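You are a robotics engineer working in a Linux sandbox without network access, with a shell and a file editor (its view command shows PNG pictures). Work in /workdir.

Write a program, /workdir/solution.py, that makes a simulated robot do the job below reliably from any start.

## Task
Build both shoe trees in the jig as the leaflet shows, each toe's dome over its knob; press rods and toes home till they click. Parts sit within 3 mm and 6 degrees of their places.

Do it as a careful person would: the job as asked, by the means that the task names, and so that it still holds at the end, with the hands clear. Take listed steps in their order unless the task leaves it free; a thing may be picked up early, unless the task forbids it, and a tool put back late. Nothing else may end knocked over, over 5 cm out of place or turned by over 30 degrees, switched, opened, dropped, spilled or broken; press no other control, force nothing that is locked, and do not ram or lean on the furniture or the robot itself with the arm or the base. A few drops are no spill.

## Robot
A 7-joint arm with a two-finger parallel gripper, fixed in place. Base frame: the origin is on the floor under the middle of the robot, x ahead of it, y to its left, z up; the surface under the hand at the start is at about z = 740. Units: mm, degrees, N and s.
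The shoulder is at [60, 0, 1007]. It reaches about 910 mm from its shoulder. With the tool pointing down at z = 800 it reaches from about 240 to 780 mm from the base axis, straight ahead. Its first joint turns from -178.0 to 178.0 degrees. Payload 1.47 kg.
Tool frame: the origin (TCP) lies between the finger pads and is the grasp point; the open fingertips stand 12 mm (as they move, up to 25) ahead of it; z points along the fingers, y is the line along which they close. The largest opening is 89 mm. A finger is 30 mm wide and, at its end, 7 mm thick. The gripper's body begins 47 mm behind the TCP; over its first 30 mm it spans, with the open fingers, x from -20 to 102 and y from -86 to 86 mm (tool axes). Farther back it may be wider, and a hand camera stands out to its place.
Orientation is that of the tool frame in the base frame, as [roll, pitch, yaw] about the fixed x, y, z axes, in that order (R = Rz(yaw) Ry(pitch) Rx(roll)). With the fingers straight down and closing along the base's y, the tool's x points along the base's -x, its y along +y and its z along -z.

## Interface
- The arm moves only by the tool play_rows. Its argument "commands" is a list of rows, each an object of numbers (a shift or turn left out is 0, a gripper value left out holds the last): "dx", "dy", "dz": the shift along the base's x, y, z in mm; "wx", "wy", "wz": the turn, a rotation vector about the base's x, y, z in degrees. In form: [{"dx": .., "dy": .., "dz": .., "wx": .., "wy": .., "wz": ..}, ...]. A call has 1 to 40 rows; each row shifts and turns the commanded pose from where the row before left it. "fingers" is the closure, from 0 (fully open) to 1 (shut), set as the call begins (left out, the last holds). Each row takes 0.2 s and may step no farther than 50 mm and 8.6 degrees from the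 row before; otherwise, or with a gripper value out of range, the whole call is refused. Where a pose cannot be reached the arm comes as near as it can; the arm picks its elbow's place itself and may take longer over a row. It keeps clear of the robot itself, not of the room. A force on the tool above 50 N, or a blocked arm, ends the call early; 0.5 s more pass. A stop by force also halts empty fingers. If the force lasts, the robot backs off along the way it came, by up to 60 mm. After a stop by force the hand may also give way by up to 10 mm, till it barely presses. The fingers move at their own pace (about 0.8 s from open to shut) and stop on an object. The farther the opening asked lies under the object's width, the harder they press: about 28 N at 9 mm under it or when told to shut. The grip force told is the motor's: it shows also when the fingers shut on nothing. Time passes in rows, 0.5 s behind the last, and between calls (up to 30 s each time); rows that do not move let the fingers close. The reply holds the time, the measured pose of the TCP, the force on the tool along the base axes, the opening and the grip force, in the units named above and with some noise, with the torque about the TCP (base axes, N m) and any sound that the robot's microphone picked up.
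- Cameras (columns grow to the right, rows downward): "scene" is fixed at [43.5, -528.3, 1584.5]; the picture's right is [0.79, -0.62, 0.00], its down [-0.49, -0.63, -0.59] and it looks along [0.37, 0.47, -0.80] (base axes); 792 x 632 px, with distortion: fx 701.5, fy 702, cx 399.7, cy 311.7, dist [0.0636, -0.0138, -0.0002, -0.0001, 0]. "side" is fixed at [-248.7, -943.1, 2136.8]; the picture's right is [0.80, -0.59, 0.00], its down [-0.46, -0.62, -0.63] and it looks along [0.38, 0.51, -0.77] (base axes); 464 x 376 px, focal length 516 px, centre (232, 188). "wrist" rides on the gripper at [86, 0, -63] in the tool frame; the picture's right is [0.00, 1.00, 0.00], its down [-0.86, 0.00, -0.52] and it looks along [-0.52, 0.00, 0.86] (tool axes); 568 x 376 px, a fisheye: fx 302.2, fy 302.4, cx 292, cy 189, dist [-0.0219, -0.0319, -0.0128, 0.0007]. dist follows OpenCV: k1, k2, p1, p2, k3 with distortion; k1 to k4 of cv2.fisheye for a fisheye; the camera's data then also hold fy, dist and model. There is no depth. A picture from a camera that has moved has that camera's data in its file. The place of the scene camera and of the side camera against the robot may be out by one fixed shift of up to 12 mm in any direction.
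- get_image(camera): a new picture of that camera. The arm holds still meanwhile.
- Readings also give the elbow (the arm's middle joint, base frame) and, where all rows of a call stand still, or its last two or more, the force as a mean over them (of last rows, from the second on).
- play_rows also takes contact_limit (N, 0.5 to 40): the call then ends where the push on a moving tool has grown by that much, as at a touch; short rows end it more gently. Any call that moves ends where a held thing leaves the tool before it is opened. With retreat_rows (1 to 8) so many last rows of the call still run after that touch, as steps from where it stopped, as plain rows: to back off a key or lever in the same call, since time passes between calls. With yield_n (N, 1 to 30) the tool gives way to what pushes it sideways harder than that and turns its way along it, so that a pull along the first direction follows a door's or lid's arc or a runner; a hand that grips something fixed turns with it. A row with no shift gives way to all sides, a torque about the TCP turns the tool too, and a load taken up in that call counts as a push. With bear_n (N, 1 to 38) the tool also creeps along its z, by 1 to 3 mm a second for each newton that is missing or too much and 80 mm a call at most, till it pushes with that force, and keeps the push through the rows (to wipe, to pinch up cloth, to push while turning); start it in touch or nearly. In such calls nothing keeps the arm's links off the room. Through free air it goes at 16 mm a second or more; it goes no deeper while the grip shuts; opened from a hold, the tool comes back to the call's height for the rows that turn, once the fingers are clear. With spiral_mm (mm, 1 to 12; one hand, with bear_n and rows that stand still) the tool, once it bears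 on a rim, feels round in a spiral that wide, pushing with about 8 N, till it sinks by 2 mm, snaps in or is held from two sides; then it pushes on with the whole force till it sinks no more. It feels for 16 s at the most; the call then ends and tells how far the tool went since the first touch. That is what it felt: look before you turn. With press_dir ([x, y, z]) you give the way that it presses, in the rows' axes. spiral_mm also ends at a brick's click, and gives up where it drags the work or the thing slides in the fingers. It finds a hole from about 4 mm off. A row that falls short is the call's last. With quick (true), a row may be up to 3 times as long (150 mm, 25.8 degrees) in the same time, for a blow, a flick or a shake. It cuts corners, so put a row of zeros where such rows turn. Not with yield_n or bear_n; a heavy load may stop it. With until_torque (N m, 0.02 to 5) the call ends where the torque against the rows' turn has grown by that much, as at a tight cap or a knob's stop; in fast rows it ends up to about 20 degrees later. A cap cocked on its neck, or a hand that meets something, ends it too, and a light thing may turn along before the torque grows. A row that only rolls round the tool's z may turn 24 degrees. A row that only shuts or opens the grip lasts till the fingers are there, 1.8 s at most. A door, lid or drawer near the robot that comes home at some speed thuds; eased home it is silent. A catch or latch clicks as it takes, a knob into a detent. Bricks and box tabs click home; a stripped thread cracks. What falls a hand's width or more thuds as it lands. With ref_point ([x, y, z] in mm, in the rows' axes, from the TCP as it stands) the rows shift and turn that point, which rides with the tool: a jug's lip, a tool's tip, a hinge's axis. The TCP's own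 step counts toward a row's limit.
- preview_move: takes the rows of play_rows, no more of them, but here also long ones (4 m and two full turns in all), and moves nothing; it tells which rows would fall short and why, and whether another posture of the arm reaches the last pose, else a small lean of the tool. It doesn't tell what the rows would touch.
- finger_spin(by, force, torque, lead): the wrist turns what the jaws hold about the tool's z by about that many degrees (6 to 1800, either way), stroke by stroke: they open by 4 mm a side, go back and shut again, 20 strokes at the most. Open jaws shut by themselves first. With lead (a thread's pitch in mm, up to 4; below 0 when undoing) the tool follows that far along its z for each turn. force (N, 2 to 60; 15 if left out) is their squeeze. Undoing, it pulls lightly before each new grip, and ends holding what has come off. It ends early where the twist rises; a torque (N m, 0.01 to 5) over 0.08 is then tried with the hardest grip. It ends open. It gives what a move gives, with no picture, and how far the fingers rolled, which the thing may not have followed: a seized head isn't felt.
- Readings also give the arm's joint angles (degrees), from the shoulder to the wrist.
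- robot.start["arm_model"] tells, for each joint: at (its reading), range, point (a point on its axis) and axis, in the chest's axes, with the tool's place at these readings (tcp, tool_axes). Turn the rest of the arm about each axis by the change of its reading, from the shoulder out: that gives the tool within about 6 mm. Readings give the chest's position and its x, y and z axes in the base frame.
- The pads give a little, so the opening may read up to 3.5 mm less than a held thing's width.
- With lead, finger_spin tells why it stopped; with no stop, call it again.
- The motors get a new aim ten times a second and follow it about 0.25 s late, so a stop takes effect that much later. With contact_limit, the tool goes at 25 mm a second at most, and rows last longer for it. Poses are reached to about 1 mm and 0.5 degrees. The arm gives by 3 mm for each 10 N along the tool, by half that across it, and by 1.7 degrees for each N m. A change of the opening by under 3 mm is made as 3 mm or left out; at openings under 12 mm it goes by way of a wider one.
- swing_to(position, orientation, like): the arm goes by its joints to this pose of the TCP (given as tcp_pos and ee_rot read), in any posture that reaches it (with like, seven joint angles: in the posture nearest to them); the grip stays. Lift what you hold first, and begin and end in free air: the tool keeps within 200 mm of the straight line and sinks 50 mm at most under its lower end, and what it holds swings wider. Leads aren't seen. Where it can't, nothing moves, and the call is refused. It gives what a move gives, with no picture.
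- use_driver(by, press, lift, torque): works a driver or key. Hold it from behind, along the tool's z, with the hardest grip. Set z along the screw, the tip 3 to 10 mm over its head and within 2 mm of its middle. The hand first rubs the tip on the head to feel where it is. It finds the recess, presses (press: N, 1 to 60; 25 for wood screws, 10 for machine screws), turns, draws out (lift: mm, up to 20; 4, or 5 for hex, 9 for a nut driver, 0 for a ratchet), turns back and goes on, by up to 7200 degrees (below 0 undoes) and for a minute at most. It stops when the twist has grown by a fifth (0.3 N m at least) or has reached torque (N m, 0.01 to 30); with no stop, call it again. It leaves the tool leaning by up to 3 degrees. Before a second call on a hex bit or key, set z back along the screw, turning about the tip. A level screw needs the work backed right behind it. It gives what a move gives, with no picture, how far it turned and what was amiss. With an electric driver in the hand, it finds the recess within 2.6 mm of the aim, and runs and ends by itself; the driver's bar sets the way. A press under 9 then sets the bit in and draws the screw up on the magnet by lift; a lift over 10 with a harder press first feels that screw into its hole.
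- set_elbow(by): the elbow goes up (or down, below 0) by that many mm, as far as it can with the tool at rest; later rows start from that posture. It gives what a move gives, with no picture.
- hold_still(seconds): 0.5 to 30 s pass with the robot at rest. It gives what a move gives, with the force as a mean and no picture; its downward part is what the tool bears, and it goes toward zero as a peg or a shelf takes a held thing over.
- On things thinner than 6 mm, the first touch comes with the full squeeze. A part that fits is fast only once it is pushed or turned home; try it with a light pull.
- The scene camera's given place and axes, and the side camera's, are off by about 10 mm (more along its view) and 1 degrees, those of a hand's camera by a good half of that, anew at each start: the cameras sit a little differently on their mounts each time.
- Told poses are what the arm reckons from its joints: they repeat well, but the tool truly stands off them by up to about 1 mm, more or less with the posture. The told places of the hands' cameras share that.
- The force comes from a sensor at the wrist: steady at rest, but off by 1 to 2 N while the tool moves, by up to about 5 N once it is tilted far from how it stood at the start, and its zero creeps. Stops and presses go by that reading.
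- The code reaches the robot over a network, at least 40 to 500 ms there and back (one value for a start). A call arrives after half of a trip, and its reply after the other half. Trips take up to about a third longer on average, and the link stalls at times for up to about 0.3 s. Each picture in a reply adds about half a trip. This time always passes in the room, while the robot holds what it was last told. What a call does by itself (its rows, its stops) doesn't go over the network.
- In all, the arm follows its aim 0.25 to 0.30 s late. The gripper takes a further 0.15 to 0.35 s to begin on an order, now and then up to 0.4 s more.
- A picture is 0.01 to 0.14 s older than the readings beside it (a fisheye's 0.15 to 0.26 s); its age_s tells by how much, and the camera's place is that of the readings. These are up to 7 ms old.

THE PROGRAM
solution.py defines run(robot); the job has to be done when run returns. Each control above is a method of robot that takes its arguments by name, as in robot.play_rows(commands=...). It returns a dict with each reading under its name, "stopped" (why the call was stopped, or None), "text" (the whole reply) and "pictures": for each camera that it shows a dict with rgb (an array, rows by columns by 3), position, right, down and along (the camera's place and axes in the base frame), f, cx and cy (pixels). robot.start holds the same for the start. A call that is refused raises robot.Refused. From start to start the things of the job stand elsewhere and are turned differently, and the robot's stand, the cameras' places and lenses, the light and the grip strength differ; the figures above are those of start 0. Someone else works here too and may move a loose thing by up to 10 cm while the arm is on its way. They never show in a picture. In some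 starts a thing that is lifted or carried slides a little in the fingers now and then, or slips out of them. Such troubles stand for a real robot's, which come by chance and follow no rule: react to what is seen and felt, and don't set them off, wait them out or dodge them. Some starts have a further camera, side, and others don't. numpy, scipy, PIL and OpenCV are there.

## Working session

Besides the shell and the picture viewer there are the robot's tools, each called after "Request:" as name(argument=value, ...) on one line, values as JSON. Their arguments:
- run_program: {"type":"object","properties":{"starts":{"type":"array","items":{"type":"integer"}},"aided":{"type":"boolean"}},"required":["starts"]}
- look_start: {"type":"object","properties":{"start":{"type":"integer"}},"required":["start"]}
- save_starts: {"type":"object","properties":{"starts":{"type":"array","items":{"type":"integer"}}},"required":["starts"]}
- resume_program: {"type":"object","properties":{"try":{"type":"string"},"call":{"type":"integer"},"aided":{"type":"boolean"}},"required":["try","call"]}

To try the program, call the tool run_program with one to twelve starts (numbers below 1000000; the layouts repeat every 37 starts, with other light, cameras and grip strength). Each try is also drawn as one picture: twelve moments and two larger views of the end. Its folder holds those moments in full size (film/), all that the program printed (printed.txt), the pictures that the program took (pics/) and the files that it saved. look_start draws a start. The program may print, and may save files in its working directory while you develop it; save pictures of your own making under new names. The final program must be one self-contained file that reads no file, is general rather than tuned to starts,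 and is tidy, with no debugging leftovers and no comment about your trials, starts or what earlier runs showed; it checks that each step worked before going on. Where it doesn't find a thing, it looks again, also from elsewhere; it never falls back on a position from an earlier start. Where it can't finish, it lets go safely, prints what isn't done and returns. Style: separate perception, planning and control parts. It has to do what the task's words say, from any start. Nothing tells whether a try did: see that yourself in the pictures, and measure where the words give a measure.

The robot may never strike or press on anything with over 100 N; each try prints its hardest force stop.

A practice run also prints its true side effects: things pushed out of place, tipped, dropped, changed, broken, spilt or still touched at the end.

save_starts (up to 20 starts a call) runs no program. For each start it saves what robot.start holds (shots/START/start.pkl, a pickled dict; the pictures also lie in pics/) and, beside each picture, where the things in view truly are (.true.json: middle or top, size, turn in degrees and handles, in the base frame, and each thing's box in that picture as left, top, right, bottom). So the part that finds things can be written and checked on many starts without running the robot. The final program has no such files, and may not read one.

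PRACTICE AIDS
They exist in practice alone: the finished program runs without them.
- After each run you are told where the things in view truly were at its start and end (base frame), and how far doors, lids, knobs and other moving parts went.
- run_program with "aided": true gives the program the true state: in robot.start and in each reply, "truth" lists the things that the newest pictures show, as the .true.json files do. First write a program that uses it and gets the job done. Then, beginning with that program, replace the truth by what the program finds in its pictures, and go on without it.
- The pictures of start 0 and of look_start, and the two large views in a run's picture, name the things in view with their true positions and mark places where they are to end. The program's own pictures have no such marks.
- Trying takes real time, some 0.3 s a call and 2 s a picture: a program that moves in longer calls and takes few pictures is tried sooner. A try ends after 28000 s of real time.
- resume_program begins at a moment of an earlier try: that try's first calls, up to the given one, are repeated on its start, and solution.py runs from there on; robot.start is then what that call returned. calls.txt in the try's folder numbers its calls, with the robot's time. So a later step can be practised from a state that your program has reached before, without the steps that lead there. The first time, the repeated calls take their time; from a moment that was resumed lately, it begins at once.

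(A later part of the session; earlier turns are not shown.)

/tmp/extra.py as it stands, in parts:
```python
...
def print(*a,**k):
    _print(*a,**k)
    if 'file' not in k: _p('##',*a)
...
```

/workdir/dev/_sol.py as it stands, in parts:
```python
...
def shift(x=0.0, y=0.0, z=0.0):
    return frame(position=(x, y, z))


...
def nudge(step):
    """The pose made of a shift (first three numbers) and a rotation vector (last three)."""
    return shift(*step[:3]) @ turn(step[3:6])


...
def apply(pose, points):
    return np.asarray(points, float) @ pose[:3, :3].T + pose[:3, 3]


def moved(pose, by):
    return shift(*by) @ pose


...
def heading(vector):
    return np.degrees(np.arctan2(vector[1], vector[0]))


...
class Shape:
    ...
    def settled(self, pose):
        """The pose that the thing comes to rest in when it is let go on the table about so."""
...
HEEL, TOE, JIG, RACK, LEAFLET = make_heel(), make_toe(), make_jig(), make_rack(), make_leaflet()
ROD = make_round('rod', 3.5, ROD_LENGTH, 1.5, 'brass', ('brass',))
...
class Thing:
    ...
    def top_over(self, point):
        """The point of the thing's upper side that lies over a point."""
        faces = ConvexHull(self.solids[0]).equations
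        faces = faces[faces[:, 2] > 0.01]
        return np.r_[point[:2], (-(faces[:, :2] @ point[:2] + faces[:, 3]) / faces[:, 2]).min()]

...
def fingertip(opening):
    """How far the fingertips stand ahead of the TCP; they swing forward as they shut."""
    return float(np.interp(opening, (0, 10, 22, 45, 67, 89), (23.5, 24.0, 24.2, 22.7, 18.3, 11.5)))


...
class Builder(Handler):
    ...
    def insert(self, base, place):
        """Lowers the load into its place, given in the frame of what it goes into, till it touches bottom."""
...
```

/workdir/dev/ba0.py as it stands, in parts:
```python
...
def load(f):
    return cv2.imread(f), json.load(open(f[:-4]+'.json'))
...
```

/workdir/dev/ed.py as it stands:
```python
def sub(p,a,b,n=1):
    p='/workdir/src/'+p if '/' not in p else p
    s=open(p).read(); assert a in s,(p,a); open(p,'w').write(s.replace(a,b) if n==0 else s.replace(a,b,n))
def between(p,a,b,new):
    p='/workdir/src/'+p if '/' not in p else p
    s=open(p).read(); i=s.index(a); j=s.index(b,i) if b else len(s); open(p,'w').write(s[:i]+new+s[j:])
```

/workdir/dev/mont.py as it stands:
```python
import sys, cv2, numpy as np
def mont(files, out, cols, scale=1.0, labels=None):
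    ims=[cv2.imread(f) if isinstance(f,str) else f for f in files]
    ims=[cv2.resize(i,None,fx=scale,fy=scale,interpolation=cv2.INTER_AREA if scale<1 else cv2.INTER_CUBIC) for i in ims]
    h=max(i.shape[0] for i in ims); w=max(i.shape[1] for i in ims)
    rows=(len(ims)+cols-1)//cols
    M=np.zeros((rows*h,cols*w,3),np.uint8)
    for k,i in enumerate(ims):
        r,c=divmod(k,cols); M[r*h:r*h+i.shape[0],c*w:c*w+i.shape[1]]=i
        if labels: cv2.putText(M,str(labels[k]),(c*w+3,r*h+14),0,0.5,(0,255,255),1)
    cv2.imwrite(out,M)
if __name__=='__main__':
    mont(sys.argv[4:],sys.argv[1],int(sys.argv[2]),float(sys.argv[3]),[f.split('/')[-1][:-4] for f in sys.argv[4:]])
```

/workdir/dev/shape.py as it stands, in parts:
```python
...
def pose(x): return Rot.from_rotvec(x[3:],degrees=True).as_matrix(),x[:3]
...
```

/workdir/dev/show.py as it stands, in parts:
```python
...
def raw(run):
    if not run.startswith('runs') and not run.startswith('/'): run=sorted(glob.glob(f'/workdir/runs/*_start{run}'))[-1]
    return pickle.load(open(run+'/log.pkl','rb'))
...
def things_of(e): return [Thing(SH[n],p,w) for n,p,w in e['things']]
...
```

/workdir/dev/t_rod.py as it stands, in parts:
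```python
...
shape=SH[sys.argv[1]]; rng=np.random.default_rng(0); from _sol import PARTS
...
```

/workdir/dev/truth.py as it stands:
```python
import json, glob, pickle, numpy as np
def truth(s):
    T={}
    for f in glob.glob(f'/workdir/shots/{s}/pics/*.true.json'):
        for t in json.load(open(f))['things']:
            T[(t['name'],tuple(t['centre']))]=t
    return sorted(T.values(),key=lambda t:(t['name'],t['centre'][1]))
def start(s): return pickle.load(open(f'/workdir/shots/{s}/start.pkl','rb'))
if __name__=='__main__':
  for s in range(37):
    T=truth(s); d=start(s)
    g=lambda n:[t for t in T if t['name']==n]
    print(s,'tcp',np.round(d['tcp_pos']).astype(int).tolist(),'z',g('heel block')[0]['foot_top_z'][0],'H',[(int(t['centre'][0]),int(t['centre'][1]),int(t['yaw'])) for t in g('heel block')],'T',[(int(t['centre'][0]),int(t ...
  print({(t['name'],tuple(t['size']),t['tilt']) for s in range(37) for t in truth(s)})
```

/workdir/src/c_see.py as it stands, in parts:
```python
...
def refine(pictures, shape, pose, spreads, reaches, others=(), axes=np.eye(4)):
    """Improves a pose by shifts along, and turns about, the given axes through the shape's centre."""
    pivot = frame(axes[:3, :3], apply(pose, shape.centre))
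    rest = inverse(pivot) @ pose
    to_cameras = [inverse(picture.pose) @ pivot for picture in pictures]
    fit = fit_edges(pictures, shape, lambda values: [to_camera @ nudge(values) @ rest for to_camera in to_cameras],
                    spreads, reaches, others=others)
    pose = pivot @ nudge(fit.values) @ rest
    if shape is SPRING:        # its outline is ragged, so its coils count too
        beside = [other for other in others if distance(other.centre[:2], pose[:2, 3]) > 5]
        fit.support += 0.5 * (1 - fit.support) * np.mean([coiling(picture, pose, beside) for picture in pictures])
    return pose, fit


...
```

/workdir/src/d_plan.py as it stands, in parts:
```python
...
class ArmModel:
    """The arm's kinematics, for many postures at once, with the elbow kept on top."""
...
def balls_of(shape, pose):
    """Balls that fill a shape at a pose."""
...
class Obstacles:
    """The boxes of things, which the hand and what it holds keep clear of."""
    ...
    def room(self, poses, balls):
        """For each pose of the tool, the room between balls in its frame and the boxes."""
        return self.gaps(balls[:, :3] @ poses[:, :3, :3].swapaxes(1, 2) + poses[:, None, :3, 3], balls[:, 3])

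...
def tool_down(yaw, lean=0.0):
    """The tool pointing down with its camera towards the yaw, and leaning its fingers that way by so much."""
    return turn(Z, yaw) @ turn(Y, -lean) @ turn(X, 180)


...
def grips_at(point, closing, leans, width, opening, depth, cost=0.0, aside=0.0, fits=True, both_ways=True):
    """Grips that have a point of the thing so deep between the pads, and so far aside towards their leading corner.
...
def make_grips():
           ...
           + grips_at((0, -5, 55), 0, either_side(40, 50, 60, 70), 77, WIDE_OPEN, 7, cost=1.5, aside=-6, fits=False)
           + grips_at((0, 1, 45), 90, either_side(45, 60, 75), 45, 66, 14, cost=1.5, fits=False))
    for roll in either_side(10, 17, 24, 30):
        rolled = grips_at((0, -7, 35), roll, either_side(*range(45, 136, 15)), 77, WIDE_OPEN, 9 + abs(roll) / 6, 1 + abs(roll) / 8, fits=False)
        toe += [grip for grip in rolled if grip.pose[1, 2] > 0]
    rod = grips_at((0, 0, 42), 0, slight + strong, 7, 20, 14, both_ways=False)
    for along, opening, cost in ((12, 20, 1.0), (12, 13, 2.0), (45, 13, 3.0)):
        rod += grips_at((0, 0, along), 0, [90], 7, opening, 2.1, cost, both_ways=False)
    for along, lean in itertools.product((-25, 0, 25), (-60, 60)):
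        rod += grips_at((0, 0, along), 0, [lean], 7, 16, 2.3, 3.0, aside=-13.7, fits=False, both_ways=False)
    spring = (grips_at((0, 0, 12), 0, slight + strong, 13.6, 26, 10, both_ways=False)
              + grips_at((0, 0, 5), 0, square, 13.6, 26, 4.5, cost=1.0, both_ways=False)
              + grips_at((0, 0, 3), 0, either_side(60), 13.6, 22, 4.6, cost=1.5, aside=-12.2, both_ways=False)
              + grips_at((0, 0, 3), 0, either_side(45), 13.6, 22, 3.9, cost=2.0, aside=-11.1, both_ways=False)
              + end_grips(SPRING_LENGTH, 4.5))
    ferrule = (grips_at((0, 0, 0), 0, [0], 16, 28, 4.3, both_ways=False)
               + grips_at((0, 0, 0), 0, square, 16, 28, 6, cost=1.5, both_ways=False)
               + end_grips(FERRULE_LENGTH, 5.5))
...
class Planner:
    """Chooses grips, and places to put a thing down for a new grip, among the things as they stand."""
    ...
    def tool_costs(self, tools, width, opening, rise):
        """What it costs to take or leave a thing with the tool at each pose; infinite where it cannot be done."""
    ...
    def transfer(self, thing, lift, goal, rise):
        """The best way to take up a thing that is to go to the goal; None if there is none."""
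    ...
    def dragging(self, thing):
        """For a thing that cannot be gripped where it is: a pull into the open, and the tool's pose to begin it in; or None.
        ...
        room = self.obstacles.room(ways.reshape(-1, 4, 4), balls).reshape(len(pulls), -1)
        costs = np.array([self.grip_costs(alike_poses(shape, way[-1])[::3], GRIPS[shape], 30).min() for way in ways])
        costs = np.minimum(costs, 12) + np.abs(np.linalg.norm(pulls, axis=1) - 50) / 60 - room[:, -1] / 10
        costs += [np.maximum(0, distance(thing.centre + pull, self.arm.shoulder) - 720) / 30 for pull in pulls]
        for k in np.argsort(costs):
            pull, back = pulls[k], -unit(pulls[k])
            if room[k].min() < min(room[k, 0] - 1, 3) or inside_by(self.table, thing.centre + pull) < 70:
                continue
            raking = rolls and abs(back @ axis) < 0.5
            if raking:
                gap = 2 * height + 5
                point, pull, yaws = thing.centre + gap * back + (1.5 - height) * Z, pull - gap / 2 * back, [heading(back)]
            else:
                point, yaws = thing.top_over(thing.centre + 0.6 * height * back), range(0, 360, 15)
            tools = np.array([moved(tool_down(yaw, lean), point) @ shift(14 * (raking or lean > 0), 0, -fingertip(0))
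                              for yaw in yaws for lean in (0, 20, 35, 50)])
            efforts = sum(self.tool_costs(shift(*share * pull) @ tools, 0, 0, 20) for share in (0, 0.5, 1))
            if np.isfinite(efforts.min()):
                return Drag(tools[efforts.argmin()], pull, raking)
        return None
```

```bash
cd /workdir && for f in log.py x_drop.py x_drag.py tr.sh show.py ed.py audit.py t_carry.py t_rod.py t_plan.py build.py; do echo "=== $f"; cat dev/$f; done; ls runs | tail -30
```

```text
=== log.py
import pickle as _pk, sys as _sys, time as _tm
np.set_printoptions(suppress=True,precision=1,linewidth=220)
_LOG=[]; _W={}; _OUT=open('trace.txt','w',buffering=1)
def _p(*a): print(f"{_W['w'].hand.reply['t']:.0f}" if 'w' in _W and hasattr(_W['w'],'hand') else '',*a,file=_OUT)
_print=print
def print(*a,**k):
    _print(*a,**k)
    if 'file' not in k: _p('##',*a)
def _stack():
    f=_sys._getframe(2); n=[]
    while f:
        if f.f_code.co_name[0] not in '_<' and f.f_code.co_name!='run': n.append(f.f_code.co_name)
        if f.f_code.co_name=='run': break
        f=f.f_back
    return n
def _wrap(c,n,after=None,before=None):
    o=getattr(c,n) if c else globals()[n]
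    def _f(*a,**k):
        if before: before(*a,**k)
        try: r=o(*a,**k)
        except Trouble as e:
            if n in('travel',): _p('  !travel',e,a[1][:3,3],a[1][:3,2].round(2))
            raise
        if after: after(r,*a,**k)
        return r
    setattr(c,n,_f) if c else globals().__setitem__(n,_f)
_wrap(Scout,'__init__',before=lambda s,r:_W.update(w=s))
_gi=None
def _pic(r,h,camera='wrist'):
    w=_W['w']; d=_W['last']; tr=d.get('truth'); d=dict(d['pictures'][camera]); d['rgb']=cv2.imencode('.png',np.asarray(d['rgb']))[1]
    _LOG.append(dict(tag='<'.join(_stack()[:3]),t=h.reply['t'],data=d,tool=h.pose if camera=='wrist' else None,opening=h.opening,mount=h.mount_error,truth=tr,table=w.table,
        things=[(t.shape.name,t.pose,t.where) for t in w.things],load=w.load and (w.load.shape.name,w.load.pose)))
    if tr and w.load:
        c=apply(h.pose@w.load.pose,w.load.shape.centre); T=tr['things'] if isinstance(tr,dict) else tr
        T=[t for t in T if w.load.shape.name in t['name'].replace('spring ferrule','ferrule')]
        if T:
            t=min(T,key=lambda t:distance(t['centre'],c)); _p('   truth-est(tool)',(np.array(t['centre'])-c)@h.pose[:3,:3],'tilt',t.get('tilt'),round(angle_between((h.pose@w.load.pose)[:3,2],Z),1))
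def _picb(h,camera='wrist'):
    if not hasattr(h.robot,'_patched'):
        class R:
            _patched=1
            def __init__(s,r): s.r=r
            def __getattr__(s,n): return getattr(s.r,n)
            def get_image(s,**k): _W['last']=s.r.get_image(**k); return _W['last']
        h.robot=R(h.robot)
_wrap(Hand,'picture',_pic,_picb)
def _rows(r,h,steps,**k):
    st=_stack(); rp=h.reply
    if r or rp.get('heard') or 'press' in st[:1] or 'set_opening' in st[:1] and k.get('fingers')==1:
        _p('  ','<'.join([s for s in st if s not in('line','follow')][:2]),h.pose[:3,3],'F',h.force,'w',h.opening,(r or '').replace("the force on the tool changed by as much as was asked; the commanded pose now lies on the row's line, as far along as the tool got",'TOUCH')[:150],rp.get('heard',''),h.joints.round() if r and 'blocked' in r else '')
_wrap(Hand,'rows',_rows)
_wrap(Hand,'swing',lambda r,h,*a:_p('   swing',r,h.joints.round()) if not r else None)
def _ref(r,pictures,shape,*a,**k):
    st=_stack()
    if st[0] in('confirm','inspect','measure_load'): _p(f'  #{len(_LOG)-1}','<'.join(st[:2]),shape.name,r[1].values,round(r[1].support,2),r[1].sought)
_wrap(None,'refine',_ref)
_wrap(None,'explain',lambda r,*a:_p('   explain',r[0].shape.name,r[0].centre,r[0].pose[2,:3].round(1),round(r[1],2)) if r[1]>0.3 else None)
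_wrap(None,'calibrate',lambda r,*a:_p('cal',r[2].values[:6],round(r[2].support,2)))
_wrap(Scout,'travel')
_wrap(Handler,'approach',before=lambda w,th,tr:_p('approach',th.shape.name,th.centre,'cost',round(tr.cost,1),'final',tr.final,'w',tr.grip.width,'z',tr.tool[:3,2].round(1)))
_wrap(Handler,'put_down',before=lambda w,tool:_p('put_down',(tool@w.load.pose)[:3,3],(tool@w.load.pose)[2,:3].round(1),'z',tool[:3,2].round(1)))
def _ins(r,w,base,place): _p(' inserted',(inverse(base.pose@place)@w.load_pose())[:3,3],'w',w.hand.opening,'tilt',round(angle_between(w.load_pose()[:3,2],Z),1))
_wrap(Builder,'insert',_ins)
_run=run
def run(robot):
    t0=_tm.process_time()
    try: _run(robot)
    finally:
        _p('END cpu',round(_tm.process_time()-t0)); _pk.dump(_LOG,open('log.pkl','wb'))
_wrap(Handler,'drag',before=lambda w,th:_p('drag',th.shape.name,th.centre))
=== x_drop.py
import random as _rnd
_D=dict(armed=False); _follow=Hand.follow
def _dfollow(h,poses,stride=40.0,swing=7.5,**k):
    w=_W['w']
    if not (_D['armed'] and w.load and h.gripped_at and len(poses)>5 and _rnd.random()<0.6): return _follow(h,poses,stride,swing,**k)
    _D['armed']=False
    L=np.cumsum([0]+[distance(a[:3,3],b[:3,3]) for a,b in zip(poses,poses[1:])]); n=max(1,int(np.searchsorted(L,_rnd.uniform(0.15,1)*L[-1])))
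    _follow(h,poses[:n],stride,swing,**k); _p('DROP',w.load.shape.name,apply(inverse(w.jig.pose)@w.load_pose(),w.load.shape.centre))
    h.set_opening(min(88,h.opening+8)); h.rows([STILL]*3,fingers=1.0); _D['n']=len(_LOG)
    return 'left the tool'
Hand.follow=_dfollow
def _fm(r,w,near=None):
    if 'n' in _D:
        n=_D.pop('n'); seen={}
        for e in _LOG[n:]:
            tr=e['truth']; 
            for t in (tr['things'] if isinstance(tr,dict) else tr) or []:
                nm=t['name'].split()[-1].replace('block',t['name'].split()[0])
                if nm in('heel','toe','rod','spring','ferrule') and not any(k.shape.name==nm and k.where!='loose' and distance(k.centre,t['centre'])<12 for k in w.things) and (t.get('tilt',0)>3 or nm=='heel' or t['centre'][2]>750):
                    seen[nm,tuple(np.round(np.array(t['centre'])/3))]=t
        for (nm,_),t in seen.items():
            if nm==_D['name']: _p('LANDED',nm,apply(inverse(w.jig.pose),t['centre']),'tilt',t.get('tilt'),'found' if any(k.shape.name==nm and distance(k.centre,t['centre'])<10 for k in w.things) else 'NOT FOUND','pics',n,len(_LOG))
_wrap(Scout,'find_missing',_fm)
_bi=Builder.build_in
def _build(b,shape,base,place):
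    _D.update(armed=_rnd.random()<_D['p'],name=shape.name)
    c=apply(base.pose@place,(0,0,0))
    below={SPRING:ROD,FERRULE:SPRING,TOE:FERRULE}.get(shape)
    if below and sum(distance(t.centre[:2],c[:2])<(20 if shape is TOE else 6) for t in b.known(below,'built in'))<(2 if shape is TOE else 1): _D['armed']=True; skip=True
    else: skip=False
    try:
        if skip or b.hand.time>2000:
            return
        _bi(b,shape,base,place)
    except Stuck as e:
        print('STUCK',e); PARTS[shape].count-=max(0,b.missing(shape))
        for t in b.known(shape,'loose')[:1]:
            if 'could not' in str(e): t.where='fixed'
        if b.load: b.hand.set_opening(80); b.load=None
Builder.build_in=_build; _D["p"]=0.5
=== x_drag.py
_sv=Builder.survey
def _survey(b):
    _sv(b)
    for shape in (HEEL,TOE,FERRULE,TOE,HEEL):
        th=b.known(shape,'loose')[0]; old=list(b.things); c=th.centre; plan=b.planner(th).dragging(th)
        try: b.drag(th)
        except Trouble as e: print(e); continue
        new=[t for t in b.known(shape) if t not in old]
        print(shape.name,'up',th.pose[2,:3].round(1),'pull',plan.pull,'moved',[t.centre-c for t in new],[t.pose[2,:3].round(1) for t in new])
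    raise Stuck('test')
Builder.survey=_survey
=== tr.sh
#!/bin/bash
# tr.sh START FROM_TIME [TO_TIME]
d=$(ls -d runs/*_start$1 | tail -1); awk -v a=$2 -v b=${3:-99999} '$1>=a && $1<=b' $d/trace.txt | grep -v "press<\|take_stock" | sed 's/stopped in row [0-9]*: //; s/; the commanded pose is now the measured one//; s/  */ /g' | cut -c1-${W:-150}
=== show.py
import sys; sys.path.insert(0,'/workdir/dev')
from S import *
SH={s.name:s for s in (HEEL,TOE,ROD,SPRING,FERRULE,JIG,RACK,LEAFLET,PEDESTAL)}
def raw(run):
    if not run.startswith('runs') and not run.startswith('/'): run=sorted(glob.glob(f'/workdir/runs/*_start{run}'))[-1]
    return pickle.load(open(run+'/log.pkl','rb'))
def pic_of(e):
    d=dict(e['data']); d['rgb']=cv2.imdecode(d['rgb'],1)
    return Picture(d,e['tool'],e['opening'],e['mount']) if e['tool'] is not None else Picture(d)
def things_of(e): return [Thing(SH[n],p,w) for n,p,w in e['things']]
def drawn(e,over=True):
    p=pic_of(e); items=[(t.shape,t.pose) for t in things_of(e)[1:] if p.has_view_of(t.centre) and t.shape not in (JIG,LEAFLET)]
    if e['load']: items.append((SH[e['load'][0]],e['tool']@e['load'][1]))
    return draw(p,items if over else [])
if __name__=='__main__':
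    L=raw(sys.argv[1]); idx=eval(sys.argv[2]) if len(sys.argv)>2 else range(len(L)); cols=int(sys.argv[3]) if len(sys.argv)>3 else 4
    crop=int(sys.argv[4]) if len(sys.argv)>4 else 90
    mont([drawn(L[i],len(sys.argv)<6)[:,crop:568-crop] for i in idx],'/workdir/out/m1.png',cols,labels=[f"{i} {L[i]['tag']}" for i in idx])
=== ed.py
def sub(p,a,b,n=1):
    p='/workdir/src/'+p if '/' not in p else p
    s=open(p).read(); assert a in s,(p,a); open(p,'w').write(s.replace(a,b) if n==0 else s.replace(a,b,n))
def between(p,a,b,new):
    p='/workdir/src/'+p if '/' not in p else p
    s=open(p).read(); i=s.index(a); j=s.index(b,i) if b else len(s); open(p,'w').write(s[:i]+new+s[j:])
=== audit.py
# where the program's picture of the table differs from the truth, and what else happened in each run
import sys,re; sys.path.insert(0,'/workdir/dev')
from show import *
NM={'heel block':'heel','toe block':'toe','brass rod':'rod','coil spring':'spring','spring ferrule':'ferrule','rod holder':'rack'}
for run in sys.argv[1:]:
    L=raw(run); out=[]; told=set(); final={}
    for i,e in enumerate(L):
        tr=e['truth']; T=(tr['things'] if isinstance(tr,dict) else tr) or []
        if i<11: continue
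        K=things_of(e)
        for t in T:
            n=NM.get(t['name'])
            if not n or n=='rack': continue
            c=np.array(t['centre'])
            if e['load'] and e['load'][0]==n and distance(apply(e['tool']@e['load'][1],SH[n].centre),c)<25: continue
            if e['tag'].startswith('take') and distance(e['tool'][:3,3],c)<60: continue
            ks=[k for k in K if k.shape.name==n]
            if not ks: continue
            k=min(ks,key=lambda k:distance(k.centre,c)); d=distance(k.centre,c); dt=abs(angle_between(k.pose[:3,2],Z)-t.get('tilt',0)); dt=min(dt,abs(180-dt)) if k.shape.round else dt
            if k.where=='built in': bad=distance(k.centre[:2],c[:2])>(7 if n=='heel' else 4) or dt>2.5 and n!='ferrule' or abs(k.centre[2]-c[2])>5
            else: bad=d>9 or dt>8
            key=(n,tuple((c/8).round()))
            if bad and key not in told: told.add(key); out.append(f"   #{i} t={e['t']:.0f} {n} true {c} tilt {t.get('tilt')} vs {k.where} d={d:.0f} {e['tag'][:22]}")
    tr=open(sorted(glob.glob(f'/workdir/runs/*_start{run}'))[-1]+'/trace.txt').read().splitlines() if not run.startswith('runs') else open(run+'/trace.txt').read().splitlines()
    n_ins=sum('inspect<insert' in l for l in tr)//2
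    odd=[l[:150] for l in tr if '##' in l or 'blocked' in l or 'its limit' in l or 'swing False' in l or ' drag ' in l or 'fell short' in l or 'travel<' in l and 'left the tool' not in l]
    print(run,'insert looks',n_ins,'put_downs',sum(' put_down [' in l for l in tr)); print('\n'.join(out[:8]+['   '+l for l in odd if 'Both' not in l]))
=== t_carry.py
import sys; sys.path.insert(0,'/workdir/dev')
from show import *
import collections
st=pickle.load(open('/workdir/shots/72/start.pkl','rb')); arm=ArmModel(st); R=Router(arm)
S=collections.defaultdict(list)
for run in sys.argv[1:]:
    L=raw(run)
    for e,f in zip(L,L[1:]):
        if not(e['tag'].startswith('inspect<take') and f['tag'].startswith('inspect<') and f['load']): continue
        shape=SH[e['load'][0]]; ob=Obstacles(things_of(f)); balls=np.vstack([hand_balls(f['opening']),balls_of(shape,e['load'][1])]); c=apply(e['load'][1],shape.centre)
        j0,j1=arm.solve(np.array([e['tool'],f['tool']])); t0=time.time()
        if np.isnan(j0[0]+j1[0]): continue
        sk=R.skimming(j0,j1,ob,balls,c,55); why='nan' if np.isnan(sk).any() else 'jump' if np.abs(np.diff(sk,axis=0)).max()>=8 else 'ok' if R.is_clear(sk,ob,balls,55) else 'blocked'
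        dt=time.time()-t0; way=R.route(j0,j1,ob,balls,c)
        if way is None: print(run,'no way'); continue
        P=arm.forward(way)[0]; h=lowest(P,balls_of(shape,e['load'][1]))-740; ds=np.linalg.norm(np.diff(P[:,:3,3],axis=0),axis=1)
        S[shape.name,f['tag'][8:14],why].append(((h[1:]*ds).sum()/ds.sum(),h.max(),ds.sum(),dt))
for k in sorted(S): print(k,len(S[k]),'mean h, max h, len, cpu',np.mean(S[k],0).round(1))
=== t_rod.py
# share of dropped poses for which there is a grip
import sys; sys.path.insert(0,'/workdir/dev')
from show import *
import random
st=pickle.load(open(sorted(glob.glob('/workdir/shots/*/start.pkl'))[0],'rb')); arm=ArmModel(st)
shape=SH[sys.argv[1]]; rng=np.random.default_rng(0); from _sol import PARTS
for s in sys.argv[2:]:
    L=raw(s); e=[e for e in L if sum(n=='heel' and w=='built in' for n,p,w in e['things'])==2][2]
    T=things_of(e); table=e['table']; jig=[t for t in T if t.shape is JIG][0]; rack=[t for t in T if t.shape is RACK][0]
    heel=[t for t in T if t.shape is HEEL][0]; goal=heel.pose@shift(14,0,{'rod':29,'spring':22.5,'ferrule':51}[shape.name])
    P=Planner(arm,Obstacles(T),table,[]); res=[]
    print(s,'jig',jig.pose[:2,3],'rack',apply(inverse(jig.pose),rack.centre),'leaflet',apply(inverse(jig.pose),[t for t in T if t.shape is LEAFLET][0].pose[:3,3]))
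    while len(res)<30:
        c=rack.centre+(rng.uniform(0,1))*(heel.centre-rack.centre)+rng.normal(0,80,3)
        th=Thing(shape,shape.resting('lying',c[0],c[1],rng.uniform(0,360)))
        if P.obstacles.room(th.pose[None],balls_of(shape,np.eye(4)))[0]<0 or inside_by(table,c)<10: continue
        tr=P.transfer(th,PARTS[shape].lift,goal,PARTS[shape].entry+12); res.append((apply(inverse(jig.pose),th.centre)[:2].round(),tr,distance(th.centre,arm.shoulder),P.obstacles.room(th.pose[None],balls_of(shape,np.eye(4)))[0]))
    print('  none',sum(r[1] is None for r in res),'final',sum(r[1] is not None and r[1].final for r in res),'cost',np.median([r[1].cost for r in res if r[1]]).round(1),' '.join(f'({r[0][0]:.0f},{r[0][1]:.0f} d{r[2]:.0f} r{r[3]:.0f})' for r in res if r[1] is None)[:330])
=== t_plan.py
# offline chain of plans for toes and heels from the true start states
import sys; sys.path.insert(0,'/workdir/dev')
from show import *
import glob
def chain(s,shape=TOE):
    L=raw(str(s)); st=pickle.load(open(sorted(glob.glob('/workdir/shots/*/start.pkl'))[0],'rb'))
    arm=ArmModel(st); router=Router(arm)
    e=[e for e in L if e['tag'].startswith('approach') and sum(n=='ferrule' and w=='built in' for n,p,w in e['things'])==4][0]
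    T=things_of(e); table=e['table']
    for heel in [t for t in T if t.shape is HEEL]:
        goal=heel.pose@shift(0,0,57); n=0
        while True:
            t0=time.time()
            P=lambda wo=None:Planner(arm,Obstacles([t for t in T if t is not wo]),table,[])
            plans=[(p,t) for t in T if t.shape is TOE and t.where=='loose' and (p:=P(t).transfer(t,30,goal,38.5))]
            if not plans: print(s,'no plan'); return
            tr,th=min(plans,key=lambda p:p[0].cost); T.remove(th); held=inverse(tr.tool)@th.pose
            tool=goal@inverse(held) if tr.final else P().stopover(TOE,held,tr.grip,th.centre,goal,38.5)
            balls=np.vstack([hand_balls(tr.grip.width),balls_of(TOE,held)]); c=apply(held,TOE.centre)
            a,b=arm.solve(np.array([moved(tr.tool,30*Z),moved(tool,(38.5 if tr.final else 30)*Z)]))
            t1=time.time(); way=router.route(a,b,Obstacles(T),balls,c); t2=time.time()
            if way is None: print(s,'no way'); return
            ps=arm.forward(way)[0]; cs=ps[:,:3,:3]@c+ps[:,:3,3]; ed=np.array([inside_by(table,p) for p in cs])
            print(s,'cost %.1f'%tr.cost,'final' if tr.final else 'rest %s'%(tool@held)[2,:3].round(1),'edge %d min %d -> %d'%(ed[0],ed.min(),ed[-1]),'top %d'%(cs[:,2].max()-740),'len %d'%np.linalg.norm(np.diff(cs,axis=0),axis=1).sum(),'cpu %.1f %.1f'%(t1-t0,t2-t1))
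            T.append(Thing(TOE,tool@held,'built in' if tr.final else 'loose')); n+=1
            if tr.final or n>5: break
for s in sys.argv[1:]: chain(s)
=== build.py
import glob,sys
def source(extra=None,parts=None):
    s=''.join(open(f).read() for f in sorted(glob.glob('/workdir/src/?_*.py')) if parts is None or f.split('/')[-1][0] in parts)
    return s+('\n\n'+open(extra).read() if extra else '')
if __name__=='__main__':
    open('/workdir/solution.py','w').write(source(sys.argv[1] if len(sys.argv)>1 else None))
022_start53
022_start54
023_start55
023_start56
023_start57
023_start58
024_start60
024_start62
024_start63
024_start64
024_start65
025_start30
025_start31
026_start67
026_start68
026_start69
026_start70
026_start71
026_start72
026_start73
028_start74
028_start75
028_start76
028_start77
028_start78
028_start79
028_start80
028_start81
028_start82
028_start83
```

```bash
cd /workdir && cat dev/S.py && W=170 dev/tr.sh 74 200 420 | head -70
```

```text
import sys,glob,json,pickle,time; sys.path.insert(0,'/workdir/dev')
import build
open('/workdir/dev/_sol.py','w').write(build.source())
from _sol import *
import _sol
from mont import mont
from truth import truth,start
np.set_printoptions(suppress=True,precision=2,linewidth=200)
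def draw(pic,items,k=1,gain=1.0):
    im=cv2.resize(np.clip(pic.rgb[...,::-1]*gain,0,255).astype(np.uint8),None,fx=k,fy=k,interpolation=cv2.INTER_CUBIC)
    cs=cv2.findContours(cv2.resize(1-pic.clear,None,fx=k,fy=k,interpolation=0),cv2.RETR_LIST,cv2.CHAIN_APPROX_NONE)[0]; cv2.drawContours(im,cs,-1,(90,0,90),1)
    for shape,pose in items:
        P=model_edges(shape,apply(inverse(pose),pic.eye))[0]
        for u in pic.project(apply(pose,P)): cv2.circle(im,tuple((((u+.5)*k-.5)*16).astype(int)),10,(0,255,0),-1,cv2.LINE_AA,4)
    return im
def tool_of(r): return frame(Rotation.from_euler('xyz',r['ee_rot'],degrees=True).as_matrix(),r['tcp_pos'])
200 #33 confirm<search rack [-1.8 -3.2 -0. -0. 0. 0.1 -0.7] 0.82 312
200 #33 confirm<search rack [-1.8 -3.3 -0. -0. 0. 0.1 -0.7] 0.82 311
200 #33 confirm<search toe [ 0.4 0.1 -0.3 0.1 -0.5 0.1 0.1] 0.99 372
200 #33 confirm<search toe [-0.7 -0.5 0. -0.3 0.5 0.3 0. ] 0.97 378
200 #33 confirm<search ferrule [-0.3 -0.2 -0.1 -0. -0. 0. -0.2] 1.0 46
200 #33 confirm<search ferrule [-0.3 -0.2 -0. 0. 0. 0. -0.2] 1.0 24
200 #33 confirm<search ferrule [ 0. -0.4 0. 0. 0. -0. -0.2] 1.0 24
200 #33 confirm<search ferrule [-0.5 -0.7 -0. 0. 0. 0. -0.2] 1.0 21
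200 #33 confirm<is_seen rod [0. 0. 0. 0. 0. 0. 0.] 0.0 0
200 #33 confirm<is_seen rod [0. 0. 0. 0. 0. 0. 0.] 0.0 0
200 #33 confirm<is_seen rod [0. 0. 0. 0. 0. 0. 0.] 0.0 0
200 explain rod [ 409.7 -213. 746.7] [0. 1. 0.] 0.66
200 explain rod [ 409.4 -212.8 744.9] [ 0. 1. -0.] 0.76
218 #36 confirm<is_seen rod [ 1.8 -0.3 0.9 0.1 0.1 -0. 0.3] 0.96 71
218 #36 confirm<is_seen rod [ 1.8 -0.5 0.1 -0.1 -0.6 -0. 0.2] 0.74 76
218 #36 confirm<is_seen rod [0. 0. 0. 0. 0. 0. 0.] 0.0 0
218 explain rod [225.7 59.4 743.5] [-0. 1. -0.] 0.39
218 explain rod [ 409.3 -212.8 742.5] [ 0. 1. -0.] 0.82
218 approach rod [ 445.2 -278.2 799.3] cost 0.0 final True w 7 z [-0. -0. -1.]
226 #37 confirm<approach rack [ 1.9 -2.8 -0.1 -0. -0. -0. -0.1] 0.97 135
226 #37 confirm<approach rod [-0.3 -0.7 -0. -0.1 -0.1 0. -0.3] 0.95 70
233 #38 confirm<take rod [ 0. 0.2 -0. 0. -0. -0. -0.3] 0.96 104
235 set_opening<grip [ 446.8 -281.7 850.9] F [0.2 0.2 0. ] w 6.8 
237 truth-est(tool) [-0.8 0.4 -0.4] tilt 0 0.3
237 #39 inspect<take rod [-0.1 0.1 -0.1 -0. 0. 0. -0.5] 0.92 71
237 #39 inspect<take rod [-0.1 0.1 -0.1 -0. 0. 0. -0.5] 0.92 71
240 truth-est(tool) [-0.5 -0.3 -0.6] tilt 0 0.3
240 #40 inspect<insert rod [-0.1 -0. -0. -0.1 -0. 0. -0.6] 0.77 71
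240 #40 inspect<insert rod [-0.1 -0.1 -0. -0. -0. 0. -0.5] 0.76 71
240 #40 confirm<insert heel [-0.3 -0.2 -0. 0. 0. 0.5 -0.2] 0.88 80
250 feel<insert [ 451.1 -139.6 907.2] F [ 0. -0.2 0.8] w 6.8 TOUCH 
250 inserted [ 0.1 -0.2 0.8] w 6.8 tilt 0.4
259 #41 confirm<is_seen rod [-0.4 -0.2 -1.2 -0. -0.2 -0. -0.4] 0.97 68
259 approach rod [ 447.9 -321. 799.2] cost 0.3 final True w 7 z [-0. -0. -1.]
264 #42 confirm<approach rack [-0.4 -0.3 -0.1 -0. -0. -0. -0.1] 0.98 154
264 #42 confirm<approach rod [-0.4 -0.5 -0. 0. 0. 0. -0.4] 0.98 70
271 #43 confirm<take rod [ 0.2 0.5 0. -0. -0.1 -0. -0.3] 0.99 104
273 set_opening<grip [ 447. -321.4 850.8] F [ 0.2 -0.1 0.3] w 6.8 
275 truth-est(tool) [-1.1 -1. 0.1] tilt 0 0.5
275 #44 inspect<take rod [-0.1 -0.4 -0.1 0.4 0.1 0. -0.4] 0.92 71
275 #44 inspect<take rod [-0.1 -0.4 -0.1 0.4 0.1 0. -0.4] 0.92 71
280 truth-est(tool) [-1.5 0. -0.2] tilt 0 0.1
280 #45 inspect<insert rod [-0.1 -0. -0. -0.4 0. 0. -0.7] 0.71 72
280 #45 inspect<insert rod [-0.1 0. -0.1 -0.4 0. 0. -0.7] 0.71 72
280 #45 confirm<insert heel [ 0.1 0.3 -0. -0. -0. -0.1 -0.1] 0.93 82
290 feel<insert [ 450.2 -111.4 907.1] F [ 0.1 -0.1 0.9] w 6.8 TOUCH 
290 inserted [-0.2 -0.2 0.9] w 6.8 tilt 0.3
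298 #46 confirm<is_seen rod [-0. -0.1 -0.5 0. -0.3 -0. -0.3] 0.99 52
298 approach rod [ 448.2 -361.3 799.1] cost 0.0 final True w 7 z [-0. -0. -1.]
303 #47 confirm<approach rack [-0. 1.8 -0.1 -0. 0. 0. -0.2] 0.95 166
303 #47 confirm<approach rod [-0.5 -2. -0. 0. -0.1 0. -0.3] 0.96 70
310 #48 confirm<take rod [ 0.2 0.2 -0. -0.1 -0.1 0. -0.2] 0.99 102
313 set_opening<grip [ 448. -361.8 851. ] F [-0.1 -0.1 0.3] w 6.8 
315 truth-est(tool) [-0.3 -0.2 0.3] tilt 0 0.1
315 #49 inspect<take rod [-0.1 -0.5 -0. -0.2 0. -0. -0.4] 0.94 72
315 #49 inspect<take rod [-0.1 -0.5 -0. -0.2 0. -0. -0.4] 0.94 72
319 truth-est(tool) [-0.8 -0.1 -0.5] tilt 0 0.4
319 #50 inspect<insert rod [-0.1 -0. -0.1 -0.3 -0. 0. -0.9] 0.93 72
319 #50 inspect<insert rod [-0.1 -0. -0.1 -0.3 -0. 0. -0.9] 0.93 72
319 #50 confirm<insert heel [-0.2 0.3 -0. 0. -0. -0.1 -0.1] 0.94 79
330 feel<insert [449.9 10.6 907.2] F [ 0. -0.2 0.9] w 6.8 TOUCH 
330 inserted [-0.1 -0.6 0.9] w 6.8 tilt 0.2
337 #51 confirm<is_seen rod [ 0.8 -0.5 -1.1 0.1 -0.1 -0. -0.5] 0.98 67
337 drag rod [ 409.3 -212.8 742.5]
352 #53 confirm<drag rod [-0.1 -0.1 -0. 0. -0. -0.2 -0.3] 0.99 69
352 ## Trouble with a rod: the hand cannot get at it.
366 #55 confirm<search rack [-0.3 3. -0. -0. 0. 0. -0.5] 0.79 257
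366 #55 confirm<search rack [-0.2 3.1 -0. -0. 0. -0. -0.6] 0.78 258
366 #55 confirm<search ferrule [-0.1 -0. -0. -0. -0. -0. -0.2] 1.0 18
366 #55 confirm<search ferrule [ 0.3 0.3 0. -0. 0. -0. -0.2] 1.0 32
```

```bash
cd /workdir && python3 dev/show.py 74 "[34,35,36,52,53]" 3 90
```

```text
(no output)
```

View /workdir/out/m1.png

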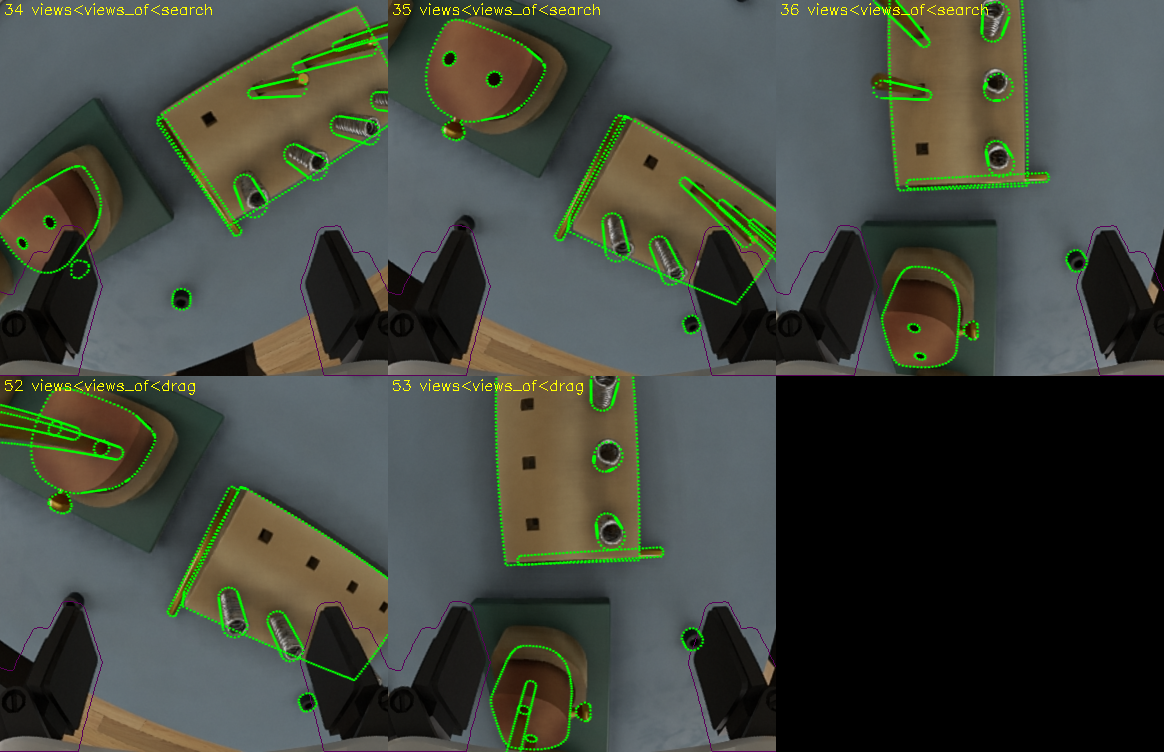

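```bash
cd /workdir && cat > /tmp/e1.py <<'EOF'
import sys; sys.path.insert(0,'/workdir/dev')
from ed import *
sub('d_plan.py',"""    for along, lean in itertools.product((-25, 0, 25), (-60, 60)):
""","""    for along in (55, 61):
        rod += grips_at((0, 0, along), 0, [90], 7, 14, 2.1, along / 15, fits=False, both_ways=False)
    for along, lean in itertools.product((-45, -25, 0, 25, 45), (-60, 60)):
""")
between('d_plan.py',"            raking = rolls and abs(back @ axis) < 0.5","            efforts = sum(self.tool_costs(shift(*share","""            raking = rolls and abs(back @ axis) < 0.5
            middles = [thing.centre + along * axis for along in ((0, -25, 25, -45, 45) if shape is ROD else (0,))]
            if raking:
                gap = 2 * height + 5
                points, yaws = [middle + gap * back + (1.5 - height) * Z for middle in middles[:3]], [heading(back)]
                pull = pull - gap / 2 * back
            else:
                points = [thing.top_over(middle + 0.6 * height * back) for middle in middles]
                yaws = heading(back) + np.arange(0, 360, 15)
            stances = [(0, 0)] * (not raking) + [(0, 14), (20, 14), (35, 14), (50, 14)]
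            tools = np.array([moved(tool_down(yaw, lean), point) @ shift(aside, 0, -fingertip(0))
                              for point in points for yaw in yaws for lean, aside in stances])
""")
EOF
python3 /tmp/e1.py && cat > dev/t_wall.py <<'EOF'
import sys; sys.path.insert(0,'/workdir/dev')
from show import *
st=pickle.load(open(sorted(glob.glob('/workdir/shots/*/start.pkl'))[0],'rb')); arm=ArmModel(st)
L=raw('74'); e=L[53]; T=things_of(e); rod=[t for t in T if t.shape is ROD and t.where=='loose'][0]
heel=[t for t in T if t.shape is HEEL][1]; goal=heel.pose@shift(14,0,29)
P=Planner(arm,Obstacles([t for t in T if t is not rod]),e['table'],[])
for d in (0,-5,-10,-20,-30):
    th=Thing(ROD,moved(rod.pose,d*rod.pose[:3,2]*np.sign(-rod.pose[0,2]))); t0=time.time()
    tr=P.transfer(th,35,goal,37.5); t1=time.time(); dr=P.dragging(th)
    print(d,th.centre,'room',P.obstacles.room(th.pose[None],balls_of(ROD,np.eye(4))),tr and (round(tr.cost,1),tr.final,tr.tool[:3,3],tr.tool[:3,2]),dr and (dr.pull,dr.raking,dr.tool[:3,3],dr.tool[:3,2],dr.tool[:3,0]),round(t1-t0,1),round(time.time()-t1,1))
EOF
python3 dev/t_wall.py
```

```text
0 [ 409.32 -212.8   742.49] room [-1.64] None (array([-49.95,  -2.19,   0.  ]), np.False_, array([ 352.5 , -218.92,  769.8 ]), array([-0.,  0., -1.]), array([-0.95, -0.3 ,  0.  ])) 0.3 2.4
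-5 [ 414.31 -212.58  742.46] room [-1.88] None (array([-49.95,  -2.19,   0.  ]), np.False_, array([ 357.48, -218.7 ,  769.76]), array([-0.,  0., -1.]), array([-0.95, -0.3 ,  0.  ])) 0.3 3.3
-10 [ 419.31 -212.36  742.42] room [-1.76] None (array([-49.95,  -2.19,   0.  ]), np.False_, array([ 371.59, -200.92,  769.73]), array([ 0.,  0., -1.]), array([-0.3 ,  0.95,  0.  ])) 0.3 3.3
-20 [ 429.3  -211.92  742.35] room [-1.87] None (array([119.88,   5.26,   0.  ]), np.False_, array([ 482.3 , -199.69,  769.01]), array([ 0., -0., -1.]), array([0.68, 0.74, 0.  ])) 0.3 1.6
-30 [ 439.29 -211.48  742.27] room [-1.62] None (array([119.88,   5.26,   0.  ]), np.False_, array([ 493.2 , -219.03,  768.94]), array([-0., -0., -1.]), array([ 0.74, -0.68,  0.  ])) 0.3 1.5
```

```bash
cd /workdir && cat > /tmp/e2.py <<'EOF'
import sys; sys.path.insert(0,'/workdir/dev')
from ed import *
sub('c_see.py',"""    pose = pivot @ nudge(fit.values) @ rest
""","""    pose = pivot @ nudge(fit.values) @ rest
    if shape.round and np.abs(apply(pose, shape.points) - apply(shape.settled(pose), shape.points)).max() < 2.5:
        pose = shape.settled(pose)
""")
EOF
python3 /tmp/e2.py && sed -i 's/^heel=\[t/rod.pose=ROD.settled(rod.pose); heel=[t/' dev/t_wall.py && python3 dev/t_wall.py && python3 dev/t_rod.py rod 74 75 76
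```

```text
0 [ 409.32 -212.8   743.5 ] room [-1.65] (np.float64(13.7), np.False_, array([ 348.37, -215.47,  765.25]), array([ 0.,  0., -1.])) (array([-79.92,  -3.5 ,   0.  ]), np.False_, array([ 353.11, -218.89,  770.49]), array([-0.,  0., -1.]), array([-0.95, -0.3 ,  0.  ])) 0.9 4.1
-5 [ 414.31 -212.58  743.5 ] room [-1.88] (np.float64(14.7), np.False_, array([ 353.37, -215.25,  765.25]), array([ 0.,  0., -1.])) (array([-79.92,  -3.5 ,   0.  ]), np.False_, array([ 358.1 , -218.67,  770.49]), array([-0.,  0., -1.]), array([-0.95, -0.3 ,  0.  ])) 0.9 4.2
-10 [ 419.31 -212.36  743.5 ] room [-1.76] (np.float64(15.7), np.False_, array([ 358.36, -215.03,  765.25]), array([ 0.,  0., -1.])) (array([-49.95,  -2.19,   0.  ]), np.False_, array([ 372.23, -200.89,  770.49]), array([ 0.,  0., -1.]), array([-0.3 ,  0.95,  0.  ])) 0.9 5.0
-20 [ 429.3  -211.92  743.5 ] room [-1.87] (np.float64(14.9), np.False_, array([ 490.24, -209.25,  765.25]), array([ 0.,  0., -1.])) (array([119.88,   5.26,   0.  ]), np.False_, array([ 481.61, -199.72,  770.49]), array([ 0., -0., -1.]), array([0.68, 0.74, 0.  ])) 0.9 1.9
-30 [ 439.29 -211.48  743.5 ] room [-1.62] (np.float64(9.4), np.True_, array([ 484.24, -209.51,  765.25]), array([ 0.,  0., -1.])) (array([119.88,   5.26,   0.  ]), np.False_, array([ 492.47, -219.06,  770.49]), array([-0., -0., -1.]), array([ 0.74, -0.68,  0.  ])) 0.9 1.9
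74 jig [449.94 -50.35] rack [-251.38   26.9    13.29] leaflet [   3.28 -211.31   -0.07]
  none 2 final 26 cost 6.1 (-71,111 d403 r2) (-140,52 d469 r5)
75 jig [649.59 -49.38] rack [-279.32   -4.89   13.13] leaflet [-114.21 -236.37   -0.4 ]
  none 3 final 20 cost 5.9 (-299,-61 d784 r2) (-157,-148 d810 r30) (-232,-142 d828 r30)
76 jig [354.7  423.88] rack [-309.39  -99.07   12.98] leaflet [  89.29 -242.24   -1.23]
  none 0 final 28 cost 4.2 
```

```bash
cd /workdir && python3 dev/build.py dev/log.py && python3 -c "import ast;ast.parse(open('solution.py').read())"
```

```text
(no output)
```

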